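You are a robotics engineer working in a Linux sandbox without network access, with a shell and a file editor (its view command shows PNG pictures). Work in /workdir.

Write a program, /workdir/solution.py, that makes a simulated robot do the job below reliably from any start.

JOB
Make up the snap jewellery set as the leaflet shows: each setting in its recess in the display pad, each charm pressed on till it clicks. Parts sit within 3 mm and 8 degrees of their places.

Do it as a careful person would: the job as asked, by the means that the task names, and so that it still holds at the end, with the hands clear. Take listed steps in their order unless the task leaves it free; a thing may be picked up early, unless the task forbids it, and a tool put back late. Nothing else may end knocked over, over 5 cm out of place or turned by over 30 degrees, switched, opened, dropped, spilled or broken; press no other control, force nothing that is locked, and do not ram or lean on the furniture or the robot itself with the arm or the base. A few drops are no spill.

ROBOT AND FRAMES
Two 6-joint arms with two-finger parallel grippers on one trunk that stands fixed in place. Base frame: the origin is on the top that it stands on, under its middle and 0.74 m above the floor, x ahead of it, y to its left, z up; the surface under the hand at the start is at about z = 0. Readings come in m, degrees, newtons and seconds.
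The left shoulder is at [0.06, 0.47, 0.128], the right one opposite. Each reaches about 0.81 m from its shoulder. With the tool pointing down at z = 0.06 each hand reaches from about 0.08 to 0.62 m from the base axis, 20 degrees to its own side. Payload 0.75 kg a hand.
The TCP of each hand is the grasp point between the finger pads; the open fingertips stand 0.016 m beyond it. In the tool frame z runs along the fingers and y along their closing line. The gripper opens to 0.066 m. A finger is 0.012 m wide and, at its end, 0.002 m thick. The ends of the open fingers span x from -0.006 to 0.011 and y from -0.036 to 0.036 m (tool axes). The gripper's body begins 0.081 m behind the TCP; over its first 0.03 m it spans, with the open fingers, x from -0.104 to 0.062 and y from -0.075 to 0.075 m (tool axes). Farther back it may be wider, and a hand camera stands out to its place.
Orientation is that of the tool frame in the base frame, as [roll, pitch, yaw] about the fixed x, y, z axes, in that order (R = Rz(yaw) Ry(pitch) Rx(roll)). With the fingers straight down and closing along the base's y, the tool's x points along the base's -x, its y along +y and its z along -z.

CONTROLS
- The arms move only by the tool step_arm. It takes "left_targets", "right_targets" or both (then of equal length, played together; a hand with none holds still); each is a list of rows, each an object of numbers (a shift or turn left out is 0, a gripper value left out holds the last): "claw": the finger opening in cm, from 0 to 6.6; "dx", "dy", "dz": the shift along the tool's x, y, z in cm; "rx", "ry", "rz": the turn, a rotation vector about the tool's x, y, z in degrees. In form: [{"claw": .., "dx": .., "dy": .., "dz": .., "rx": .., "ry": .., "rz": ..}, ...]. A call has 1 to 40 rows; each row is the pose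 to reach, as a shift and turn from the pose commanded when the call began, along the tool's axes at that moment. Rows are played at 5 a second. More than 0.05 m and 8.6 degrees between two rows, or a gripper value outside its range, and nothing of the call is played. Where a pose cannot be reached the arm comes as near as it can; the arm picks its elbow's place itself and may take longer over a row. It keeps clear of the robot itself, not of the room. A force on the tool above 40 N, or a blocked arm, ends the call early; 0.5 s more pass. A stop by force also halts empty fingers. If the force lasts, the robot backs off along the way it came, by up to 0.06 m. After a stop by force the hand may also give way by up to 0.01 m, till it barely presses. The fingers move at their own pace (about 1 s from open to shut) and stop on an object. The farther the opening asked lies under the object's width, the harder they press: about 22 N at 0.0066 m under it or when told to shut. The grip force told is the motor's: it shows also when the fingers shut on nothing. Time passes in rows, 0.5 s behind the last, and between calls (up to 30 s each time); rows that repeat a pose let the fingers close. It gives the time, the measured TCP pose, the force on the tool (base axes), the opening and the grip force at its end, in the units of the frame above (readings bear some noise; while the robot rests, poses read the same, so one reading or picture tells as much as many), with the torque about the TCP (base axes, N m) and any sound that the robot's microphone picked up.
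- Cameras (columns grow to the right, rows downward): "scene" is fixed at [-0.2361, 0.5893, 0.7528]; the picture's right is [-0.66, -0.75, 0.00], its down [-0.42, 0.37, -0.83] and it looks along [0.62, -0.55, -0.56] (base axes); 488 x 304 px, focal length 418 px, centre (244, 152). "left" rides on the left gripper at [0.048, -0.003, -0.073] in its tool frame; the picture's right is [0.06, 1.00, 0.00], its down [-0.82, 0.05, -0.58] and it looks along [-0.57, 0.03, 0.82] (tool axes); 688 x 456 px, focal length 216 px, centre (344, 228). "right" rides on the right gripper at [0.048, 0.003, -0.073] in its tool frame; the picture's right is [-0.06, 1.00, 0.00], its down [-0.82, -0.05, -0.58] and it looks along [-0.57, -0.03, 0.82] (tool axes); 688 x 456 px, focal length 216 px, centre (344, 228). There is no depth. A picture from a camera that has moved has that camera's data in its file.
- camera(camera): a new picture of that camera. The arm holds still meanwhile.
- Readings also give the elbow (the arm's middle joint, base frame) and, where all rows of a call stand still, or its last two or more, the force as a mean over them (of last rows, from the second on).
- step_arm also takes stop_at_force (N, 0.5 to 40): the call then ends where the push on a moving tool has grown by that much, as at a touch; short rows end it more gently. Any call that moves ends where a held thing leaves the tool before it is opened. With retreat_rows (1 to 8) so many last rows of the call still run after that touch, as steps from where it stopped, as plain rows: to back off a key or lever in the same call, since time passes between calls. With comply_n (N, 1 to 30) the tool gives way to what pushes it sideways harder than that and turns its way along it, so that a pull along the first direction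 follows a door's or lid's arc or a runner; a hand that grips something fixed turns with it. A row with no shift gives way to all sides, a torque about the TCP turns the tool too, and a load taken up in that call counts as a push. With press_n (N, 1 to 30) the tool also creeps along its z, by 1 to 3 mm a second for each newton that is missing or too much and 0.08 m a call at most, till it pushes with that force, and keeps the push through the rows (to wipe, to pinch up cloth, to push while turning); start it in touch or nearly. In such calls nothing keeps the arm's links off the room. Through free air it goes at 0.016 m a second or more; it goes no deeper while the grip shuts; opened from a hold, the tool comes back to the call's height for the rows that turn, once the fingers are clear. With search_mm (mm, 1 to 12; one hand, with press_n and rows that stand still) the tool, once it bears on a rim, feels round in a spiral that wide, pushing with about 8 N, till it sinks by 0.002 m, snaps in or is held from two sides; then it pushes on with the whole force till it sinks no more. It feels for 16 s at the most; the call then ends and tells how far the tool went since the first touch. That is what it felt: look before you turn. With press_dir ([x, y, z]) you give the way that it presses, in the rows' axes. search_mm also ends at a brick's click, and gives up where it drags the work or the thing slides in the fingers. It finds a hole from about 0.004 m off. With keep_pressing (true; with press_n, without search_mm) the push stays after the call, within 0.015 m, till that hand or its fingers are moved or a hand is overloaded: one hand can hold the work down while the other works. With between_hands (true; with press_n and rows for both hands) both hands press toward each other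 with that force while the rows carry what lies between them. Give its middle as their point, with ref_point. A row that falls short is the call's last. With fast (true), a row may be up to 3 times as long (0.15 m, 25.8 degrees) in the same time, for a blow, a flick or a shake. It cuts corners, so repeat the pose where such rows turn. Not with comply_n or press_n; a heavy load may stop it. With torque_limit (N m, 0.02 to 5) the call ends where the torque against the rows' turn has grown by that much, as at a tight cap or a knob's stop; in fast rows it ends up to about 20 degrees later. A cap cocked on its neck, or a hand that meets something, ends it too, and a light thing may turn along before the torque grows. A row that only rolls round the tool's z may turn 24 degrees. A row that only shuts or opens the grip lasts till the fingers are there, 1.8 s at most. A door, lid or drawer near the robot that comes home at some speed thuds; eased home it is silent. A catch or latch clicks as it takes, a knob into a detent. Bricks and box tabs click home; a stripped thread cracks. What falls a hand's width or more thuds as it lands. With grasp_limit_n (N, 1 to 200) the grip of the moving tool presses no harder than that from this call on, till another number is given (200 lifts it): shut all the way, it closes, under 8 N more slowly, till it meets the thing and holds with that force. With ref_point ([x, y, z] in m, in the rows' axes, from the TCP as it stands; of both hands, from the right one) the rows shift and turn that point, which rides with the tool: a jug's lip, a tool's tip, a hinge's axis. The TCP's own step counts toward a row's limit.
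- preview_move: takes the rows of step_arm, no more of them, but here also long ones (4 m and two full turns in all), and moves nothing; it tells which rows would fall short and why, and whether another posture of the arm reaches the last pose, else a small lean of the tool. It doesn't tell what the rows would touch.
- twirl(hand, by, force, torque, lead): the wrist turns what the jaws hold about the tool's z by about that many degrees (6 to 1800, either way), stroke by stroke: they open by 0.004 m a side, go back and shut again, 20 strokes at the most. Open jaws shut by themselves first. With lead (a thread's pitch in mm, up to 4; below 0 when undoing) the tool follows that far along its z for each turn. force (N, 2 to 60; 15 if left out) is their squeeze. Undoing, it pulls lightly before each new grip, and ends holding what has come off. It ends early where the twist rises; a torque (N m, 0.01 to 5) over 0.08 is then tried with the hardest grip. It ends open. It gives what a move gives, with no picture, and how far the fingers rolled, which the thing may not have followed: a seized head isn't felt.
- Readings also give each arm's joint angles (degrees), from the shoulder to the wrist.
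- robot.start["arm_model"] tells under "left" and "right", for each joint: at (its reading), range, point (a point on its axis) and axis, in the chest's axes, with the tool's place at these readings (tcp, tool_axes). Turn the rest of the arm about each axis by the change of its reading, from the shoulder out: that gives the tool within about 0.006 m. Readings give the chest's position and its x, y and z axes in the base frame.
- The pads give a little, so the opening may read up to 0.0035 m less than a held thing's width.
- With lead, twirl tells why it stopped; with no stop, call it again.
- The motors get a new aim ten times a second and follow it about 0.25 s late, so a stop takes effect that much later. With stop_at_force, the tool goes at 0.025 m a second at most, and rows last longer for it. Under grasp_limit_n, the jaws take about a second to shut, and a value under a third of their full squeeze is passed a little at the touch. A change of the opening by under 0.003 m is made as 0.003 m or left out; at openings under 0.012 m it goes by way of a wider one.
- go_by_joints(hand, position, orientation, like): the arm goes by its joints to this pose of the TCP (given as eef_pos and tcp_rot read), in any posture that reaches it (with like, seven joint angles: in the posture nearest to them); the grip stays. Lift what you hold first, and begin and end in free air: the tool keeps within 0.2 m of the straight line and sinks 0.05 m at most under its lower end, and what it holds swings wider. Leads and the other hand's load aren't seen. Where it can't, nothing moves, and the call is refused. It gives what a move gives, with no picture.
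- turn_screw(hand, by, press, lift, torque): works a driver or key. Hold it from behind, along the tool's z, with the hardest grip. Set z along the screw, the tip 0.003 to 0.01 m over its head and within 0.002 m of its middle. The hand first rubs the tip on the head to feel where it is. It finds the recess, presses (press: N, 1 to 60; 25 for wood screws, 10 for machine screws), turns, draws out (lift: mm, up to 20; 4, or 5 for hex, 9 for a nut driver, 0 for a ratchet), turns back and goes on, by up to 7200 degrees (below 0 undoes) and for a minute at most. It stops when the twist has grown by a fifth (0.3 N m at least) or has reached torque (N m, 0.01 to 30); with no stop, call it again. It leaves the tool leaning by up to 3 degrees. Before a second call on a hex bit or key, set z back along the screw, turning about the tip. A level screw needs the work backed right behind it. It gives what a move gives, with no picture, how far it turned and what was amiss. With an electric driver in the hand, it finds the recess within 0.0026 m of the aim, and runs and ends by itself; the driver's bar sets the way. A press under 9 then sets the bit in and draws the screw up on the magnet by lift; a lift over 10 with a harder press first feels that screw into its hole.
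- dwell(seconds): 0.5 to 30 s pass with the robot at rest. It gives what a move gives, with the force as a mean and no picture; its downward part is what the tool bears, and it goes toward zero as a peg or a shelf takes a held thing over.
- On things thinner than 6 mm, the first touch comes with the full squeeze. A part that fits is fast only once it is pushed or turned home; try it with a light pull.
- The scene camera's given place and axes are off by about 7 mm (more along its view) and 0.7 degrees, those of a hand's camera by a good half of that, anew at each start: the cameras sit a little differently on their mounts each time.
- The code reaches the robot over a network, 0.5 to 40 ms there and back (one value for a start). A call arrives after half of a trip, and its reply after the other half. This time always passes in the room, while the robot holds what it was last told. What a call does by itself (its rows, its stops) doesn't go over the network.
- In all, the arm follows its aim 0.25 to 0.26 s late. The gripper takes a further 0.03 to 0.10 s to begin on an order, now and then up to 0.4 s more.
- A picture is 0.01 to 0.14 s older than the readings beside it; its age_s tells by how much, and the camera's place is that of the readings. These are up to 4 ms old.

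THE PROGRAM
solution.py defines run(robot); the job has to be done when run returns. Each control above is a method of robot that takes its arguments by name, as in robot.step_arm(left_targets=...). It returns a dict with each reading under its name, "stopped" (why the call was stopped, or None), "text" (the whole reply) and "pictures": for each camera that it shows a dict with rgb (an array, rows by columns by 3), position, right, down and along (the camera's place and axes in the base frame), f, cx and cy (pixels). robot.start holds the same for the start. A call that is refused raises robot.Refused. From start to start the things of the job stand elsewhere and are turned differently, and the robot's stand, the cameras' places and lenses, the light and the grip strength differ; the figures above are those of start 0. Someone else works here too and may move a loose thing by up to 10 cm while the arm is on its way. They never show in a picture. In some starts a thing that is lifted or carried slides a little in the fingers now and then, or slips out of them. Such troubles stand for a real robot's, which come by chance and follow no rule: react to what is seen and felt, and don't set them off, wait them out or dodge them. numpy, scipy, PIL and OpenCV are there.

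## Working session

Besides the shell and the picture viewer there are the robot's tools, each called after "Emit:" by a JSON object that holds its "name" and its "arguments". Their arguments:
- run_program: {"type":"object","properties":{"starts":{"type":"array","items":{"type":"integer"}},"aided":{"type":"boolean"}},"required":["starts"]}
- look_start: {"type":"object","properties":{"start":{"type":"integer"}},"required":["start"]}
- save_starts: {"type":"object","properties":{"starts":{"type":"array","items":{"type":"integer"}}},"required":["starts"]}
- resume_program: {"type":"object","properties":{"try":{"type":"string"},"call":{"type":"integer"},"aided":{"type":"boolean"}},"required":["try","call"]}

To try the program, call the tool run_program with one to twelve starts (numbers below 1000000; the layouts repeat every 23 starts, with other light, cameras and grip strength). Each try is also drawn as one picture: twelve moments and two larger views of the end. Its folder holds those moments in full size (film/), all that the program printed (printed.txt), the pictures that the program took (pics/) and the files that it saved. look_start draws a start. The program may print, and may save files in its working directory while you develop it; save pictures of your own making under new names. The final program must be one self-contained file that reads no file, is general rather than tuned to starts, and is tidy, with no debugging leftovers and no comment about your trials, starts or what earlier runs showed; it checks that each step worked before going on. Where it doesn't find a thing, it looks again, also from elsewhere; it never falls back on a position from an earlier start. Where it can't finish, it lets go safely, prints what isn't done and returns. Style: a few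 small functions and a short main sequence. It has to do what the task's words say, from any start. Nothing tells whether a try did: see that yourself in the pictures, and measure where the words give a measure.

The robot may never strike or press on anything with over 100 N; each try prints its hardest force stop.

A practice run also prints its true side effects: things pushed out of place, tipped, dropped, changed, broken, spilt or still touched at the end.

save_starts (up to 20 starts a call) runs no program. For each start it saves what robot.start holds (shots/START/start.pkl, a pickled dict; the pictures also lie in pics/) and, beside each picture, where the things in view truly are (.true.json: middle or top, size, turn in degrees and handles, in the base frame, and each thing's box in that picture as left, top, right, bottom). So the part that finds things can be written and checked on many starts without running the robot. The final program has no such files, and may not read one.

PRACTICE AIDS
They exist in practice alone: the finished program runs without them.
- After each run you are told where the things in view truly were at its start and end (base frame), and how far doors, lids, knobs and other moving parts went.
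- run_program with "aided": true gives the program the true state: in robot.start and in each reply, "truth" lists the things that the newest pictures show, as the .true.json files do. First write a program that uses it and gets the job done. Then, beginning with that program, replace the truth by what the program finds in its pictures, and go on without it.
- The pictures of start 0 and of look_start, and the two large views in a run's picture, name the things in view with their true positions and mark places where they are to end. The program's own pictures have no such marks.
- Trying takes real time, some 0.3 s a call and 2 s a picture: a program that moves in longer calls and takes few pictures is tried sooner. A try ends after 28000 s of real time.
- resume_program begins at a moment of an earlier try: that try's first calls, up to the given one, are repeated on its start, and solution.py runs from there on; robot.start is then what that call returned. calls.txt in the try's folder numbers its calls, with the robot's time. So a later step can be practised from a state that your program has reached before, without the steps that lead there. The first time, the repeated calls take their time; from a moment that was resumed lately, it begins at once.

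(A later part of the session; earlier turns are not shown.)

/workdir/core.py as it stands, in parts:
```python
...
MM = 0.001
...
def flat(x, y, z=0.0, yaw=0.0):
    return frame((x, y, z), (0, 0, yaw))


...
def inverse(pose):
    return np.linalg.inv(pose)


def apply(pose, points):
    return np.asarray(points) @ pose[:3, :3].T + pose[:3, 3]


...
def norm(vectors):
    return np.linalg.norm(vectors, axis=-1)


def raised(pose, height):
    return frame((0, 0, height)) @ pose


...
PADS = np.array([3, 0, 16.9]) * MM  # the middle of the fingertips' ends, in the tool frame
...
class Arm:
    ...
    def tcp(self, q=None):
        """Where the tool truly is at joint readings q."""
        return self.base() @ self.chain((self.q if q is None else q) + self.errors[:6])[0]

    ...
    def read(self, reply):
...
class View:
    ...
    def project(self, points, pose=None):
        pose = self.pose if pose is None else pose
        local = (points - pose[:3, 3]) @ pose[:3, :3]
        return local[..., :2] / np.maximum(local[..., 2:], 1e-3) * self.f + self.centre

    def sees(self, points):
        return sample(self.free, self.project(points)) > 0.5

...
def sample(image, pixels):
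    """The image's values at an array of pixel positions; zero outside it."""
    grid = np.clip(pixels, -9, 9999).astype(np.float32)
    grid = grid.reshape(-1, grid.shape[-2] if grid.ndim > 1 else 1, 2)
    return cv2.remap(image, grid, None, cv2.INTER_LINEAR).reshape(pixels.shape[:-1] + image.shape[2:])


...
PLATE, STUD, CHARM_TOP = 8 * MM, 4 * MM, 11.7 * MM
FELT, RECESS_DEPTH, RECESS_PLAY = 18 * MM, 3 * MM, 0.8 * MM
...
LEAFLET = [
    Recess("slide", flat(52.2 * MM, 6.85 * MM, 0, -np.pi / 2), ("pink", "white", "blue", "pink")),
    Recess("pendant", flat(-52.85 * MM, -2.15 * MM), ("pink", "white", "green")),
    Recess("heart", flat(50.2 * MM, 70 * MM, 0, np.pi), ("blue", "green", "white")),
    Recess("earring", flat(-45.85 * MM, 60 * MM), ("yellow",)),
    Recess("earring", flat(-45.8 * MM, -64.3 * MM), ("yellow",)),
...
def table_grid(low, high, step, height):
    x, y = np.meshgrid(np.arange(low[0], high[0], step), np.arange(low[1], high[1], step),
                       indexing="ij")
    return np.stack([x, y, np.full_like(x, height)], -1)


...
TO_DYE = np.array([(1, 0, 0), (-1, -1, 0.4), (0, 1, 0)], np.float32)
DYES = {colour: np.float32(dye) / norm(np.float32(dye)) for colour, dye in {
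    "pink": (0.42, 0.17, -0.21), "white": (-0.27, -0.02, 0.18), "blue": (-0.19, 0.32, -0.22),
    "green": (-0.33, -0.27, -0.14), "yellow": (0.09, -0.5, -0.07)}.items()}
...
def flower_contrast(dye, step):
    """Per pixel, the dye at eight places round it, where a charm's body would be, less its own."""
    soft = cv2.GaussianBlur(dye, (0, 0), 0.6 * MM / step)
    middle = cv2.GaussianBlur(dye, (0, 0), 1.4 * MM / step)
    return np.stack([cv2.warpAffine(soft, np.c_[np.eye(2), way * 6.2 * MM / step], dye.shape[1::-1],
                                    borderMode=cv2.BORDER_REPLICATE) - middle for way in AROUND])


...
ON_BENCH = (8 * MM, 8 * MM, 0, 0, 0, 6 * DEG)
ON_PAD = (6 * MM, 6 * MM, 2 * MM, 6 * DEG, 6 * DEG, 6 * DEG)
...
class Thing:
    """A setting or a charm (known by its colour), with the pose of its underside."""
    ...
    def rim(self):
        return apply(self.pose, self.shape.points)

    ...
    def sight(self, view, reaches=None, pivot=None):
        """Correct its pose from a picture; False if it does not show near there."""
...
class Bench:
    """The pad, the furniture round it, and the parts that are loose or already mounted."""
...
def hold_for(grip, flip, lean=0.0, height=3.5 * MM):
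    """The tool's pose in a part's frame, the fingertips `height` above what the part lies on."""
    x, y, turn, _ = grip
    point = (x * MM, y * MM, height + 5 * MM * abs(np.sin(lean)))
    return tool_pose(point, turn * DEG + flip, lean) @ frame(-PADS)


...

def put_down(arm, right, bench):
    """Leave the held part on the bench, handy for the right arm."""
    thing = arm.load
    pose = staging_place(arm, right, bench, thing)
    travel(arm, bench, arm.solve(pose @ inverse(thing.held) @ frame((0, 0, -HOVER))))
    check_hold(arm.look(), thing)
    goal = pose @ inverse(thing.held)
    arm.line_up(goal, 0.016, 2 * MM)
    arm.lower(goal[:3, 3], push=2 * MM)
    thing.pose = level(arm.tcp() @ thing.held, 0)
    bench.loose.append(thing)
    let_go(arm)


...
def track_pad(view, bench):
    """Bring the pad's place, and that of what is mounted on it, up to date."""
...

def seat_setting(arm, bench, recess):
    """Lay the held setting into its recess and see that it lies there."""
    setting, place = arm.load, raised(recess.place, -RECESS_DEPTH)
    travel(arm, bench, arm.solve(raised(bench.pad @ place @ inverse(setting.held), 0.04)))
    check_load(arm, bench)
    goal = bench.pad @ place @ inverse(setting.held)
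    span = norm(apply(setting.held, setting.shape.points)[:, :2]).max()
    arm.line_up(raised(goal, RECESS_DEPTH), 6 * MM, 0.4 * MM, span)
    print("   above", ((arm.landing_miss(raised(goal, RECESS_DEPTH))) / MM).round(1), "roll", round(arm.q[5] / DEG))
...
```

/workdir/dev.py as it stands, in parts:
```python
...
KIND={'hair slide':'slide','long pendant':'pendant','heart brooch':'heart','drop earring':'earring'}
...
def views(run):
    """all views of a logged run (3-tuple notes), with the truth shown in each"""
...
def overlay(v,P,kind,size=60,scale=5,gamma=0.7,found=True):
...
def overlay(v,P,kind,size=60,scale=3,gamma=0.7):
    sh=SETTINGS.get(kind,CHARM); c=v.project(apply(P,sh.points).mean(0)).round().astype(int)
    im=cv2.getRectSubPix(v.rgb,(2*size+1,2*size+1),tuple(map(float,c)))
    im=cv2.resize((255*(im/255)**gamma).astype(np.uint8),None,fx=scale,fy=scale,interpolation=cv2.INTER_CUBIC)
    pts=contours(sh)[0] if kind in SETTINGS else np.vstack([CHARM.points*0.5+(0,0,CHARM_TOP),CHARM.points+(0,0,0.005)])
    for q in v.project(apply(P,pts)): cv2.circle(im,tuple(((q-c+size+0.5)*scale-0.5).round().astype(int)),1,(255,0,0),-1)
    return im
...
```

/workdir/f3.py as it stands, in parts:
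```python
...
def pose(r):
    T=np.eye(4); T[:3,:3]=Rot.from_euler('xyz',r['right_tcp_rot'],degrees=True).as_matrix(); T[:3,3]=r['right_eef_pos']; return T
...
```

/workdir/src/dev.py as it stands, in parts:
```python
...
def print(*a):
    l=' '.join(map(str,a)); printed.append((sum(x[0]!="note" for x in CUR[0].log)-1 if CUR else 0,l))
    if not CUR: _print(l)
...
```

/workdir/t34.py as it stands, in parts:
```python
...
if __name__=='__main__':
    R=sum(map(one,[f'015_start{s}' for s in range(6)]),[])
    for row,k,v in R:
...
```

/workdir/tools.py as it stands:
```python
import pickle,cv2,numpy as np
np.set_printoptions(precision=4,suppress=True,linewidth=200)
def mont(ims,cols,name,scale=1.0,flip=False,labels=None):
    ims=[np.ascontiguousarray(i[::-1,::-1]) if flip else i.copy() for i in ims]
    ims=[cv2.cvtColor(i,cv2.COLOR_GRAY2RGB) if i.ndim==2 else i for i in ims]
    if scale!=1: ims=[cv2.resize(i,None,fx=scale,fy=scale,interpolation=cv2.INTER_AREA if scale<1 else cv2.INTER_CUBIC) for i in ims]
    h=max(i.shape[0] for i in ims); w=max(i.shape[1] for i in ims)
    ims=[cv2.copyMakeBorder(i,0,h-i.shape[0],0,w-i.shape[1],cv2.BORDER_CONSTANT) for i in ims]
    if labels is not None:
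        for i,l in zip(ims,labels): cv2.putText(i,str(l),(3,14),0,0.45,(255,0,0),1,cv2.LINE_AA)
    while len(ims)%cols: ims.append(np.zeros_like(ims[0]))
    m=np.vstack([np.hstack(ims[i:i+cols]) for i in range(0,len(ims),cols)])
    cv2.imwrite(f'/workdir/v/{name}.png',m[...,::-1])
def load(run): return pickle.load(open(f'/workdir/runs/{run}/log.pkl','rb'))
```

```bash
cd /workdir; cat > t35.py <<'E'
from dev import *
import core,sys,re
core.print=lambda *a:None
ims=[];lab=[]
for run in [f'015_start{s}' for s in range(6)]:
  V,pad,W=views(run); D=open(f'runs/{run}/detail.txt').read().split('\n')
  for v in V:
    if v.tag=='seat_setting':
        c=apply(v.tcp,(0.03,0,0.08))
        ts=[t for t in v.truth if t['name'] in KIND]
        if not ts: continue
        t=min(ts,key=lambda t:norm(apply(W,t['centre'])-c)); k=KIND[t['name']]
        B=Bench(pad,[v.arm]); 
        r=min([r for r in LEAFLET if r.kind==k],key=lambda r:norm((pad@r.place)[:3,3]-c))
        B.empty=LEAFLET[[x is r for x in LEAFLET].index(True)+1:]
        ms=[Thing(x.kind,pad@raised(x.place,-RECESS_DEPTH)) for x in LEAFLET[:5-len(B.empty)]]
        B.mounted=ms
        try: track_pad(v,B)
        except Mishap: print('nopad')
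        place=B.pad@raised(r.place,-RECESS_DEPTH)
        wig=[l for l in D if 'wiggled' in l and int(l[1:l.index(']')])<v.call][-1]
        row=f"{run[9:]} {v.call} {k:8} z {t['centre'][2]} touch {wig.split(']')[1].split()[-1]:5}"
        for cost,re_ in((0,ON_PAD),(0.04,ON_PAD),(0,ON_BENCH)):
            core.TIP_COST=cost/MM
            th=Thing(k,place); ok=th.sight(v,re_); off=th.rim()-apply(place,th.shape.points)
            row+=f" | {int(ok)} {norm(off[:,:2]).max()/MM:.1f} {off[:,2].mean()/MM:4.1f} {off[:,2].max()/MM:4.1f}"
        print(row)
        if k in('earring','heart'):
            ims.append(overlay(v,place,k,size=55 if k=='heart' else 30,scale=2 if k=='heart' else 3.6)); lab.append(f"{run[9:]} {v.call} {t['centre'][2]}")
mont(ims,6,'a',labels=lab)
E
OMP_NUM_THREADS=1 timeout 500 python t35.py
```

```text
0 86 slide    z 0.021 touch -0.3  | 1 0.5 -0.1  0.1 | 1 0.6 -0.1 -0.1 | 1 0.6 -0.0 -0.0
0 141 pendant  z 0.021 touch 0.4   | 1 0.4 -0.0  0.3 | 1 0.4 -0.1  0.1 | 1 0.6  0.0  0.0
0 163 heart    z 0.021 touch 0.6   | 1 0.9  0.9  1.1 | 1 0.9  0.6  0.7 | 1 0.9  0.0  0.0
0 188 earring  z 0.022 touch 3.7   | 1 2.4  2.4  4.1 | 1 2.2  1.4  2.7 | 1 1.5 -0.0  0.0
0 216 earring  z 0.021 touch 0.5   | 1 0.6  0.5  0.6 | 1 0.6  0.4  0.4 | 1 0.6  0.0  0.0
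0 236 earring  z 0.021 touch 0.1   | 1 1.1  0.7  1.1 | 1 0.9  0.2  0.3 | 1 0.8 -0.0 -0.0
1 74 slide    z 0.021 touch 1.6   | 1 0.7 -0.0  0.2 | 1 0.7 -0.0  0.1 | 1 0.7 -0.0 -0.0
1 93 pendant  z 0.021 touch 0.5   | 1 0.5  0.3  0.5 | 1 0.5  0.1  0.2 | 1 0.6  0.0  0.0
1 122 heart    z 0.022 touch 1.7   | 1 1.3  2.0  3.6 | 1 1.2  1.4  2.2 | 1 1.0  0.0  0.0
1 149 earring  z 0.021 touch 0.6   | 1 0.4  1.7  1.8 | 1 0.4  0.9  1.0 | 1 0.6  0.0  0.0
1 177 earring  z 0.021 touch 2.2   | 1 0.4  2.0  2.2 | 1 0.4  0.6  0.7 | 1 0.7  0.0  0.0
2 110 slide    z 0.021 touch 0.1   | 1 1.0 -0.1  0.2 | 1 1.0 -0.1  0.1 | 1 0.9 -0.0 -0.0
2 136 pendant  z 0.021 touch 0.6   | 1 0.7  0.1  0.4 | 1 0.7  0.1  0.2 | 1 0.7  0.0  0.0
2 160 heart    z 0.021 touch 0.9   | 1 1.0  1.1  1.5 | 1 1.0  0.7  0.9 | 1 0.9 -0.0 -0.0
2 181 earring  z 0.021 touch 0.9   | 1 0.5  0.6  0.8 | 1 0.7  0.2  0.2 | 1 0.7 -0.0 -0.0
2 244 earring  z 0.022 touch 2.5   | 1 0.6  2.4  3.1 | 1 0.8  1.2  1.9 | 1 0.6  0.0  0.0
2 294 earring  z 0.021 touch 0.9   | 1 0.7  2.2  2.8 | 1 0.7  0.3  0.4 | 1 0.4  0.0  0.0
3 66 slide    z 0.021 touch -0.2  | 1 0.6 -0.6 -0.5 | 1 0.5 -0.4 -0.3 | 1 0.5 -0.0  0.0
3 129 pendant  z 0.021 touch 0.3   | 1 0.7 -0.0  0.3 | 1 0.7  0.0  0.1 | 1 0.7  0.0  0.0
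3 147 heart    z 0.021 touch 0.6   | 1 0.6  0.6  0.7 | 1 0.6  0.5  0.6 | 1 0.6  0.0  0.0
3 172 earring  z 0.021 touch 0.7   | 1 0.6  0.4  0.6 | 1 0.6  0.2  0.3 | 1 0.7  0.0  0.0
3 195 earring  z 0.021 touch 0.7   | 1 0.5  1.2  1.3 | 1 0.7  0.6  0.6 | 1 0.7  0.0  0.0
guessed pad [ 0.275 -0.138]
4 65 slide    z 0.021 touch 0.3   | 1 1.2  0.8  2.3 | 1 0.7 -0.1  0.2 | 1 0.5 -0.0 -0.0
4 92 pendant  z 0.021 touch 0.3   | 1 0.8 -0.1  0.2 | 1 0.9 -0.1  0.0 | 1 0.9 -0.0 -0.0
4 117 heart    z 0.021 touch -0.   | 1 0.9  0.8  1.2 | 1 0.9  0.3  0.4 | 1 1.0 -0.0 -0.0
4 136 earring  z 0.021 touch 0.3   | 1 1.3  0.9  1.4 | 1 1.0  0.4  0.5 | 1 0.9  0.0  0.0
4 207 pendant  z 0.021 touch 0.9   | 1 0.8  0.0  0.9 | 1 0.8  0.1  0.8 | 1 1.0 -0.0 -0.0
4 234 pendant  z 0.021 touch 0.3   | 1 0.8 -0.1  0.6 | 1 0.8  0.1  0.7 | 1 0.9 -0.0 -0.0
5 98 slide    z 0.021 touch -0.4  | 1 0.6 -0.1  0.2 | 1 0.6 -0.1  0.1 | 1 0.6 -0.0 -0.0
5 146 pendant  z 0.023 touch 2.8   | 1 4.9  3.2  5.1 | 1 4.8  2.7  4.1 | 1 3.5  0.0  0.0
5 179 pendant  z 0.021 touch 0.3   | 1 0.8  0.6  0.8 | 1 0.8  0.3  0.4 | 1 0.8  0.0  0.0
5 208 heart    z 0.021 touch 0.3   | 1 0.5  1.6  2.0 | 1 0.6  1.2  1.3 | 1 0.9 -0.0 -0.0
5 229 earring  z 0.022 touch 2.1   | 1 1.9  2.5  3.9 | 1 1.7  1.9  2.5 | 1 1.6  0.0  0.0
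```

View /workdir/v/a.png

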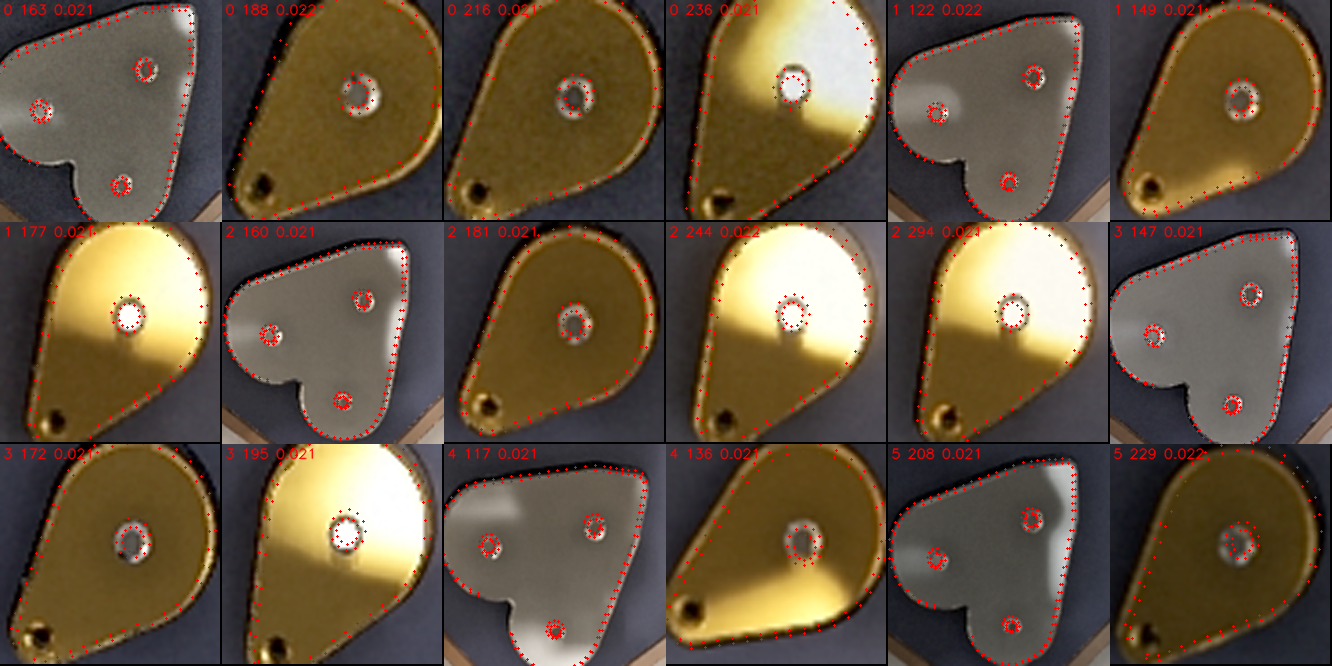

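```bash
cd /workdir; f(){ awk -v a=$2 -v b=$3 '{n=substr($1,2)+0} n>=a&&n<=b' runs/015_start$1/detail.txt | grep -v "fit\|pad " | sed 's/  */ /g;s/\[ /[/g' | tr '\n' ' '; echo; echo; }; f 1 56 74; f 1 94 122;  f 2 182 244; f 5 99 146; f 5 209 229; f 4 137 207; grep -A12 "!!!" runs/015_start5/detail.txt | head -20
```

```text
[56] held [-0. -0. 0.8] [-0. 0.1 -0. ] [65] above [0.7 -0.9 -0.2] roll -65 [66] down [0.3 -0.7 1.7] 6.9 [67] wiggled [0.4 -0.1 1.7] 9.0 [68] wiggled [0.9 0.2 1.5] 9.3 [69] wiggled [0.9 0.1 1.6] 8.3 [74] seated 0.5 [0.1 -0.4 0.6] 1.5 [-0.9 -0.8 0.2] [74] pendant right True 0 [0.136 -0.203 0. ] 

[98] at [0.5 -0.2 -1.7] 1.1 [99] at [1.1 1.1 1.4] -0.4 [100] at [1.3 1.3 1.7] -0.1 [103] grip -1.0 [-1.7 -0.3 -1.7] [106] held [0.2 0. -0.4] [-0. 0.5 0. ] [113] above [-0.1 0.4 0. ] roll -164 [114] down [0.1 0.9 3.2] 5.1 [115] wiggled [0.5 -1. 1.5] 4.8 [116] wiggled [0.5 -1. 1.6] 6.3 [117] wiggled [0.2 -0.2 1.7] 5.7 [122] seated 1.3 [-0.9 0.2 1.9] 3.4 [-0.7 -2.8 -0.7] [122] earring right True 0 [0.288 -0.427 0. ] 

[186] at [0.7 -1.1 -0.5] 1.2 [188] !!! earring: the fingers did not close on it [198] found earring [0.485 0.099 0. ] 0.87 [198] earring left False 7 [0.485 0.099 0. ] [203] at [0.5 0.8 1.1] -0.1 [204] at [-0.3 1.4 1.4] -0.1 [205] at [-0.2 1.5 2.3] 2.2 [208] grip -1.4 [0.3 -0. -2. ] [211] held [0. -0. -0.4] [0. -0.4 -0. ] [216] earring right True 0 [0.355 -0.024 0. ] [222] at [1.5 0.3 2. ] 0.4 [223] at [1.8 0.5 2.1] 0.4 [224] at [2.4 0.5 3.1] 0.4 [227] grip -1.4 [-3.3 0. -2.7] [230] held [0.1 0. -0.2] [0. -0.4 -0. ] [235] above [-0. -0.2 -0. ] roll 35 [236] down [0.2 0.5 2.4] 8.4 [237] wiggled [0.9 0.6 2.6] 9.5 [238] wiggled [1. 0.6 2.5] 11.0 [239] wiggled [1.1 0.5 2.5] 8.8 [244] seated 0.6 [0.5 -0.3 2.3] 2.9 [-1.4 -1.6 -0.2] [244] !!! earring: it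 rests on the rim of its recess 

[102] at [-0.7 0.3 -1. ] 1.1 [103] at [-0.2 -0. 1.3] 0.5 [104] at [0.2 -0.2 1.5] 0.9 [106] !!! pendant: the fingers did not close on it [115] found pendant [0.476 -0.015 0. ] 0.93 [115] found earring [0.33 -0.011 0. ] 0.94 [115] pendant right True 14 [0.476 -0.015 0. ] [120] at [2. -0.4 2. ] 0.3 [121] at [2.3 -0.5 2.1] 1.1 [122] at [2.6 -0.6 2.5] 1.1 [125] grip -1.3 [-2.6 -0.2 -3.1] [128] held [0.2 -0. 0.4] [0. 0.6 -0. ] [137] above [1. 0.4 -0.2] roll -148 [138] down [1.8 0.6 3.4] 9.9 [139] wiggled [1.7 0.5 3.4] 10.6 [140] wiggled [2.5 1.4 2.7] 6.4 [141] wiggled [1. 1.4 2.8] 10.0 [146] seated 4.9 [1.3 3.1 3.2] 5.0 [7. -0.6 2.1] [146] !!! pendant: it rests on the rim of its recess 

[212] at [-0.2 -0.4 -0.8] 0.0 [215] grip -1.6 [-0.8 -0.1 0.7] [218] held [1.3 0.1 -2.8] [0. 1.4 -0. ] [220] above [0. 0.2 0. ] roll 48 [221] down [0.7 1.3 4.4] 10.2 [222] wiggled [0.6 0.3 3.4] 8.2 [223] wiggled [0.5 0.3 3.2] 9.3 [224] wiggled [0.3 -0. 2.1] 7.1 [229] seated 1.9 [1.8 -0.1 2.5] 4.0 [1.5 -4. -0.4] [229] !!! earring: it rests on the rim of its recess 

[158] found pink [0.265 -0.449 0. ] 0.44 [158] found pink [0.381 -0.267 0. ] 0.44 [158] found pink [0.105 -0.072 0. ] 0.32 [158] found white [0.094 -0.281 0. ] 0.4 [158] found white [0.269 -0.345 0. ] 0.22 [158] found blue [0.108 -0.187 0. ] 0.37 [158] found blue [0.406 -0.197 0. ] 0.3 [158] found green [0.161 -0.424 0. ] 0.27 [158] found green [0.346 -0.368 0. ] 0.27 [158] found yellow [0.382 -0.125 0. ] 0.43 [158] found yellow [0.36 -0.326 0. ] 0.36 [158] !!! earring: it was not found [164] found pink [0.106 -0.073 0. ] 0.42 [164] found blue [0.108 -0.188 0. ] 0.29 [186] found earring [0.177 -0.375 0. ] 0.91 [186] found pink [0.265 -0.45 0. ] 0.44 [186] found pink [0.381 -0.267 0. ] 0.44 [186] found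 pink [0.105 -0.074 0. ] 0.38 [186] found white [0.217 -0.314 0. ] 0.37 [186] found white [0.094 -0.281 0. ] 0.34 [186] found white [0.269 -0.345 0. ] 0.27 [186] found blue [0.108 -0.187 0. ] 0.42 [186] found blue [0.406 -0.197 0. ] 0.35 [186] found green [0.161 -0.424 0. ] 0.38 [186] found green [0.346 -0.368 0. ] 0.37 [186] found yellow [0.36 -0.326 0. ] 0.49 [186] found yellow [0.382 -0.125 0. ] 0.44 [186] earring right True 14 [0.177 -0.375 0. ] [190] at [0.6 -0.1 0.7] 1.0 [193] grip -1.5 [-0.6 -0.2 -0.2] [196] held [0.4 0. -1.4] [-0. 0.7 0. ] [198] above [0.1 0.2 0. ] roll -104 [199] down [-0. -0.2 0.8] 9.5 [200] wiggled [0.6 0.3 0.8] 7.1 [201] wiggled [0.5 0.7 0.8] 7.0 [202] wiggled [0.8 0.3 0.9] 9.2 [207] seated 1.3 [-0.4 -1. 3.1] 5.0 [-5.7 4.1 0.2] [207] !!! earring: it rests on the rim of its recess 

[72] !!! slide: the move was stopped: stopped in row 6 (right hand): the held thing left the tool; the commanded pose is now the measured one
[79]       fit 1.39 1.27 1.0
[79]    found slide [0.247 0.029 0.   ] 0.87
[79]       fit 1.29 1.17 1.0
[79]    found pendant [ 0.389 -0.     0.   ] 0.94
[79]       fit 1.45 0.25 1.0
[79]       fit 1.3 0.19 0.6
[79]       fit 1.18 0.25 1.0
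[79]       fit 1.2 0.19 0.54
[79]       fit 1.2 0.24 1.0
[79]       fit 0.99 0.25 0.62
[79]       fit 1.34 0.13 1.0
[79]       fit 1.19 1.21 1.0
--
[106] !!! pendant: the fingers did not close on it
[115]       fit 1.37 1.2 1.0
[115]    found pendant [ 0.476 -0.015  0.   ] 0.93
[115]       fit 1.22 0.18 1.0
[115]       fit 1.42 0.35 0.47
[115]       fit 1.37 0.18 0.8
```

```bash
cd /workdir; grep -n "^\[9[89]\]\|^\[10[0-6]\]" runs/015_start5/detail.txt | cut -c1-90; grep "^\[18[1-8]\]" runs/015_start2/detail.txt | cut -c1-90; cat > t36.py <<'E'
from dev import *
import core
ims=[];lab=[]
for run,calls,end in (('015_start5',range(99,112),106),('015_start2',range(182,192),188),('015_start4',range(187,208),202)):
    L=[l for l in load(run) if l[0]!='note']; print(run,[ (L[end][2][s+'_grip_width']) for s in('left','right')])
    del L
    V,pad,W=views(run)
    vs=[v for v in V if v.call in calls]
    for v in (vs[:2] if run[-1]!='4' else vs[1:]+vs[:1]):
        print(v.call,v.tag,v.arm.side,[(t['name'],t['centre'],t['yaw']) for t in v.truth if t['name'] in KIND])
        ims.append(v.rgb[40:340,150:540].astype(np.uint8)); lab.append(f'{run} {v.call}')
    del V
mont(ims,4,'a',0.85,labels=lab)
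E
OMP_NUM_THREADS=1 timeout 500 python t36.py | cut -c1-260
```

```text
66:[98]    pad 206 0.88 [-0.4  0.1]
67:[98]       fit 1.27 1.47 1.0
68:[98]    seated 0.6 [-0.2 -0.5 -0. ] 0.4 [-0.8 -0.3  0.1]
69:[98] pendant right True 7 [ 0.389 -0.     0.   ]
70:[100]       fit 1.35 1.35 1.0
71:[102]    at [-0.7  0.3 -1. ] 1.1
72:[103]    at [-0.2 -0.   1.3] 0.5
73:[104]    at [ 0.2 -0.2  1.5] 0.9
74:[106] !!! pendant: the fingers did not close on it
[181]    pad 139 0.91 [-0.3  0.1]
[181]       fit 1.45 1.58 1.0
[181]    seated 0.5 [0.2 0.3 1. ] 1.2 [-0.7 -0.4 -0.6]
[181] earring left False 0 [0.477 0.154 0.   ]
[184]       fit 1.39 1.53 1.0
[186]    at [ 0.7 -1.1 -0.5] 1.2
[188] !!! earring: the fingers did not close on it
015_start5 [0.066, 0.0]
100 pick_up right [('hair slide', [0.427, -0.226, 0.021], -90.0), ('long pendant', [0.382, -0.006, 0.006], 175.0), ('heart brooch', [0.233, -0.114, 0.006], -121.0), ('drop earring', [0.188, -0.019, 0.006], 70.0), ('drop earring', [0.32, 0.011, 0.006], 113.0)]
111 look_round right [('hair slide', [0.427, -0.226, 0.021], -90.0), ('long pendant', [0.452, -0.012, 0.006], 137.0), ('heart brooch', [0.233, -0.114, 0.006], -121.0), ('drop earring', [0.188, -0.019, 0.006], 70.0), ('drop earring', [0.32, 0.011, 0.006], 113.0
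015_start2 [0.0, 0.0659]
184 pick_up left [('hair slide', [0.427, -0.226, 0.021], -90.0), ('long pendant', [0.353, -0.19, 0.021], -89.0), ('heart brooch', [0.412, -0.117, 0.021], -90.0), ('drop earring', [0.477, 0.157, 0.006], 3.0), ('drop earring', [0.336, -0.127, 0.021], -91.0)]
015_start4 [0.0661, 0.0245]
guessed pad [ 0.275 -0.138]
193 pick_up right [('hair slide', [0.327, -0.226, 0.021], -90.0), ('long pendant', [0.252, -0.19, 0.021], -90.0), ('heart brooch', [0.311, -0.117, 0.021], -90.0), ('drop earring', [0.235, -0.129, 0.021], -90.0), ('drop earring', [0.186, -0.403, 0.006], 103.0)]
196 check_load right [('hair slide', [0.327, -0.226, 0.021], -90.0), ('long pendant', [0.252, -0.19, 0.021], -90.0), ('heart brooch', [0.311, -0.117, 0.021], -90.0), ('drop earring', [0.235, -0.129, 0.021], -90.0), ('drop earring', [0.236, -0.253, 0.062], -90.
207 seat_setting right [('hair slide', [0.327, -0.226, 0.021], -90.0), ('long pendant', [0.252, -0.19, 0.021], -90.0), ('heart brooch', [0.311, -0.117, 0.021], -90.0), ('drop earring', [0.236, -0.129, 0.021], -90.0), ('drop earring', [0.236, -0.252, 0.021], -9
188 pick_up right [('hair slide', [0.327, -0.226, 0.021], -90.0), ('long pendant', [0.252, -0.19, 0.021], -90.0), ('heart brooch', [0.311, -0.117, 0.021], -90.0), ('drop earring', [0.235, -0.129, 0.021], -90.0), ('drop earring', [0.185, -0.402, 0.006], 104.0)]
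```

View /workdir/v/a.png

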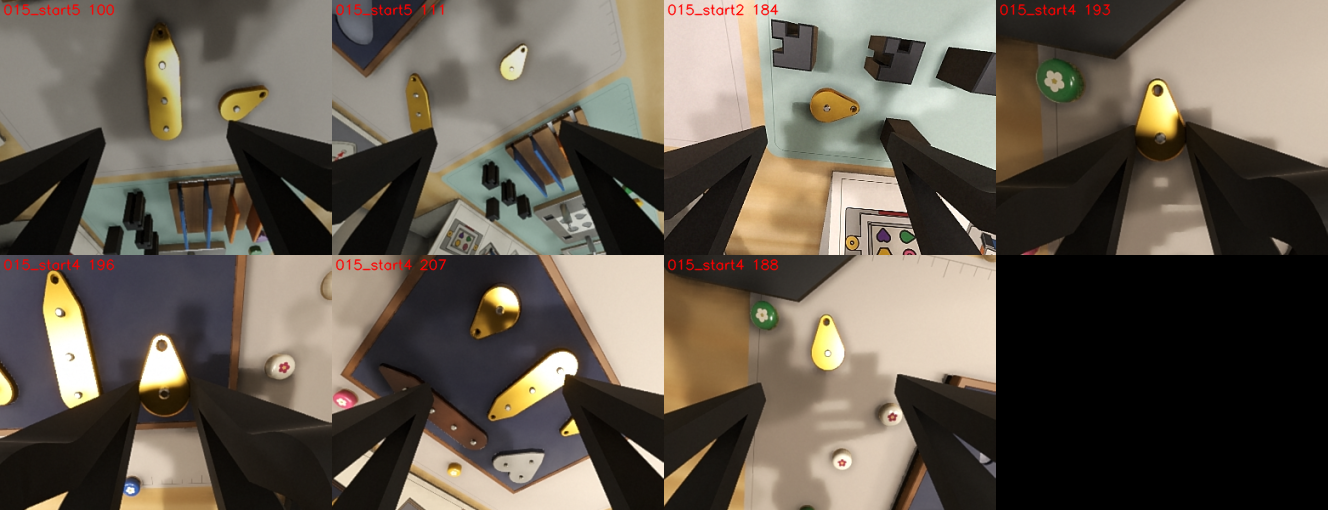

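```bash
cd /workdir; cat > t37.py <<'E'
from dev import *
import core
rng=np.random.default_rng(0); P_=[]
def patch_(v,pose,reach=7*MM):
    step, half = 0.4 * MM, np.full(2, reach + 8 * MM)
    local = table_grid(-half, half, step, 0); grid = apply(pose, local + (0, 0, CHARM_TOP))
    return sample(v.tone, v.project(grid)), (norm(local) < reach) * v.sees(grid)
for s in range(6):
  V,pad,W=views(f'015_start{s}')
  for v in V:
    if v.tag not in('pick_up','check_load','put_down','look_round','survey') or v.arm.side=='left': continue
    ch=[t for t in v.truth if 'charm' in t['name']]
    for t in ch:
        col=[c for c in DYES if c in t['name']][0]; c=apply(W,t['centre']); c[2]=t['centre'][2]-0.006
        d=norm(c-v.pose[:3,3]); l=apply(inverse(v.tcp),c)
        if not v.sees(c[None]+(0,0,CHARM_TOP))[0]: continue
        if 0.01<v.width<0.02 and norm(l-PADS)<0.012: P_.append(('hand',col,*patch_(v,v.tcp@inverse(hold_for((0,0,0,18),0)))))
        elif v.tag=='pick_up' and v.width>0.06 and norm(l[:2])<0.02: P_.append(('hover',col,*patch_(v,flat(*c))))
        elif d<0.27 and c[2]<0.003 and v.tag in('survey','look_round') and rng.random()<0.4: P_.append(('far',col,*patch_(v,flat(*c))))
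    if v.tag=='pick_up' and v.width>0.06:
        for k in range(2):
            c=apply(v.tcp,(*rng.uniform(-0.03,0.03,2),0.07)); c[2]=0
            if all(norm((apply(W,t['centre'])-c)[:2])>0.025 for t in ch): P_.append(('none','',*patch_(v,flat(*c))))
  del V
pickle.dump(P_,open('charms.pkl','wb'))
E
OMP_NUM_THREADS=1 timeout 500 python t37.py; cat > t38.py <<'E'
from dev import *
import collections
P_=pickle.load(open('charms.pkl','rb'))
D=dict(DYES); g=np.float32((-0.33,-0.2,-0.13)); D2=dict(D,green=g/norm(g))
C=[(k,col,flower_contrast(t@TO_DYE,0.4*MM),m) for k,col,t,m in P_]
def sc(c,d,n,w):
    along,mean=np.sort(c@d,0),c.mean(0); return along[:n].mean(0)-w*norm(mean-along.mean(0)[...,None]*d)
for name,DD,n,w in(('old',D,2,1),('g',D2,2,1),('g4',D2,4,1),('g4.7',D2,4,.7),('g3.5',D2,3,.5)):
    R=collections.defaultdict(list); wrong=0
    for k,col,c,m in C:
        s={x:(sc(c,DD[x],n,w)*m).max() for x in DD}
        if k=='none': R[k].append(max(s.values()))
        else:
            R[k+' '+col].append(s[col]); o=max(s[x] for x in s if x!=col); R['other'].append(o); wrong+=o>=s[col]
    print(name,'wrong',wrong,' '.join(f"{k.replace(' ','')[:7]}:{np.min(r):.2f}" for k,r in sorted(R.items()) if ' ' in k),'| none',len(R['none']),np.percentile(R['none'],[90,99,100]).round(2),'other',np.percentile(R['other'],[50,99,100]).round(2))
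E
OMP_NUM_THREADS=1 timeout 500 python t38.py
```

```text
guessed pad [ 0.275 -0.138]
old wrong 10 farblue:0.44 fargree:0.36 farpink:-0.00 farwhit:0.54 faryell:-0.00 handblu:0.25 handgre:-0.00 handpin:0.18 handwhi:0.31 handyel:0.18 hoverbl:0.41 hovergr:0.31 hoverpi:0.44 hoverwh:0.48 hoverye:-0.00 | none 149 [0.01 0.42 0.52] other [0.   0.24 0.25]
g wrong 8 farblue:0.44 fargree:0.37 farpink:-0.00 farwhit:0.54 faryell:-0.00 handblu:0.25 handgre:0.04 handpin:0.18 handwhi:0.31 handyel:0.18 hoverbl:0.41 hovergr:0.34 hoverpi:0.44 hoverwh:0.48 hoverye:-0.00 | none 149 [0.01 0.44 0.52] other [0.   0.24 0.25]
g4 wrong 6 farblue:0.54 fargree:0.44 farpink:-0.00 farwhit:0.54 faryell:0.07 handblu:0.29 handgre:0.11 handpin:0.25 handwhi:0.38 handyel:0.27 hoverbl:0.50 hovergr:0.43 hoverpi:0.52 hoverwh:0.49 hoverye:-0.00 | none 149 [0.02 0.54 0.57] other [0.06 0.28 0.29]
g4.7 wrong 6 farblue:0.55 fargree:0.45 farpink:-0.00 farwhit:0.55 faryell:0.14 handblu:0.31 handgre:0.14 handpin:0.29 handwhi:0.40 handyel:0.29 hoverbl:0.53 hovergr:0.44 hoverpi:0.55 hoverwh:0.51 hoverye:-0.00 | none 149 [0.04 0.56 0.59] other [0.11 0.3  0.3 ]
g3.5 wrong 6 farblue:0.50 fargree:0.42 farpink:-0.00 farwhit:0.56 faryell:0.11 handblu:0.32 handgre:0.12 handpin:0.27 handwhi:0.39 handyel:0.25 hoverbl:0.52 hovergr:0.41 hoverpi:0.54 hoverwh:0.53 hoverye:-0.00 | none 149 [0.04 0.53 0.58] other [0.12 0.28 0.29]
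```

```bash
cd /workdir; cat > t39.py <<'E'
from dev import *
P_=pickle.load(open('charms.pkl','rb'))
g=np.float32((-0.33,-0.2,-0.13)); DD=dict(DYES,green=g/norm(g))
def sc(c,d,n=4,w=1):
    along,mean=np.sort(c@d,0),c.mean(0); return along[:n].mean(0)-w*norm(mean-along.mean(0)[...,None]*d)
ims=[];lab=[];good=[]
for k,col,t,m in P_:
    c=flower_contrast(t@TO_DYE,0.4*MM); s={x:(sc(c,DD[x])*m).max() for x in DD}
    b=max(s,key=s.get)
    if (k=='none' and s[b]>0.06) or (k!='none' and (b!=col or s[col]<0.13)):
        ims.append(np.clip(np.exp(t)-20,0,255).astype(np.uint8)); lab.append(f'{k} {col[:2]} {b[:2]} {s[b]:.2f}')
mont(ims,9,'a',1.8,labels=lab)
E
OMP_NUM_THREADS=1 timeout 500 python t39.py
```

```text
(no output)
```

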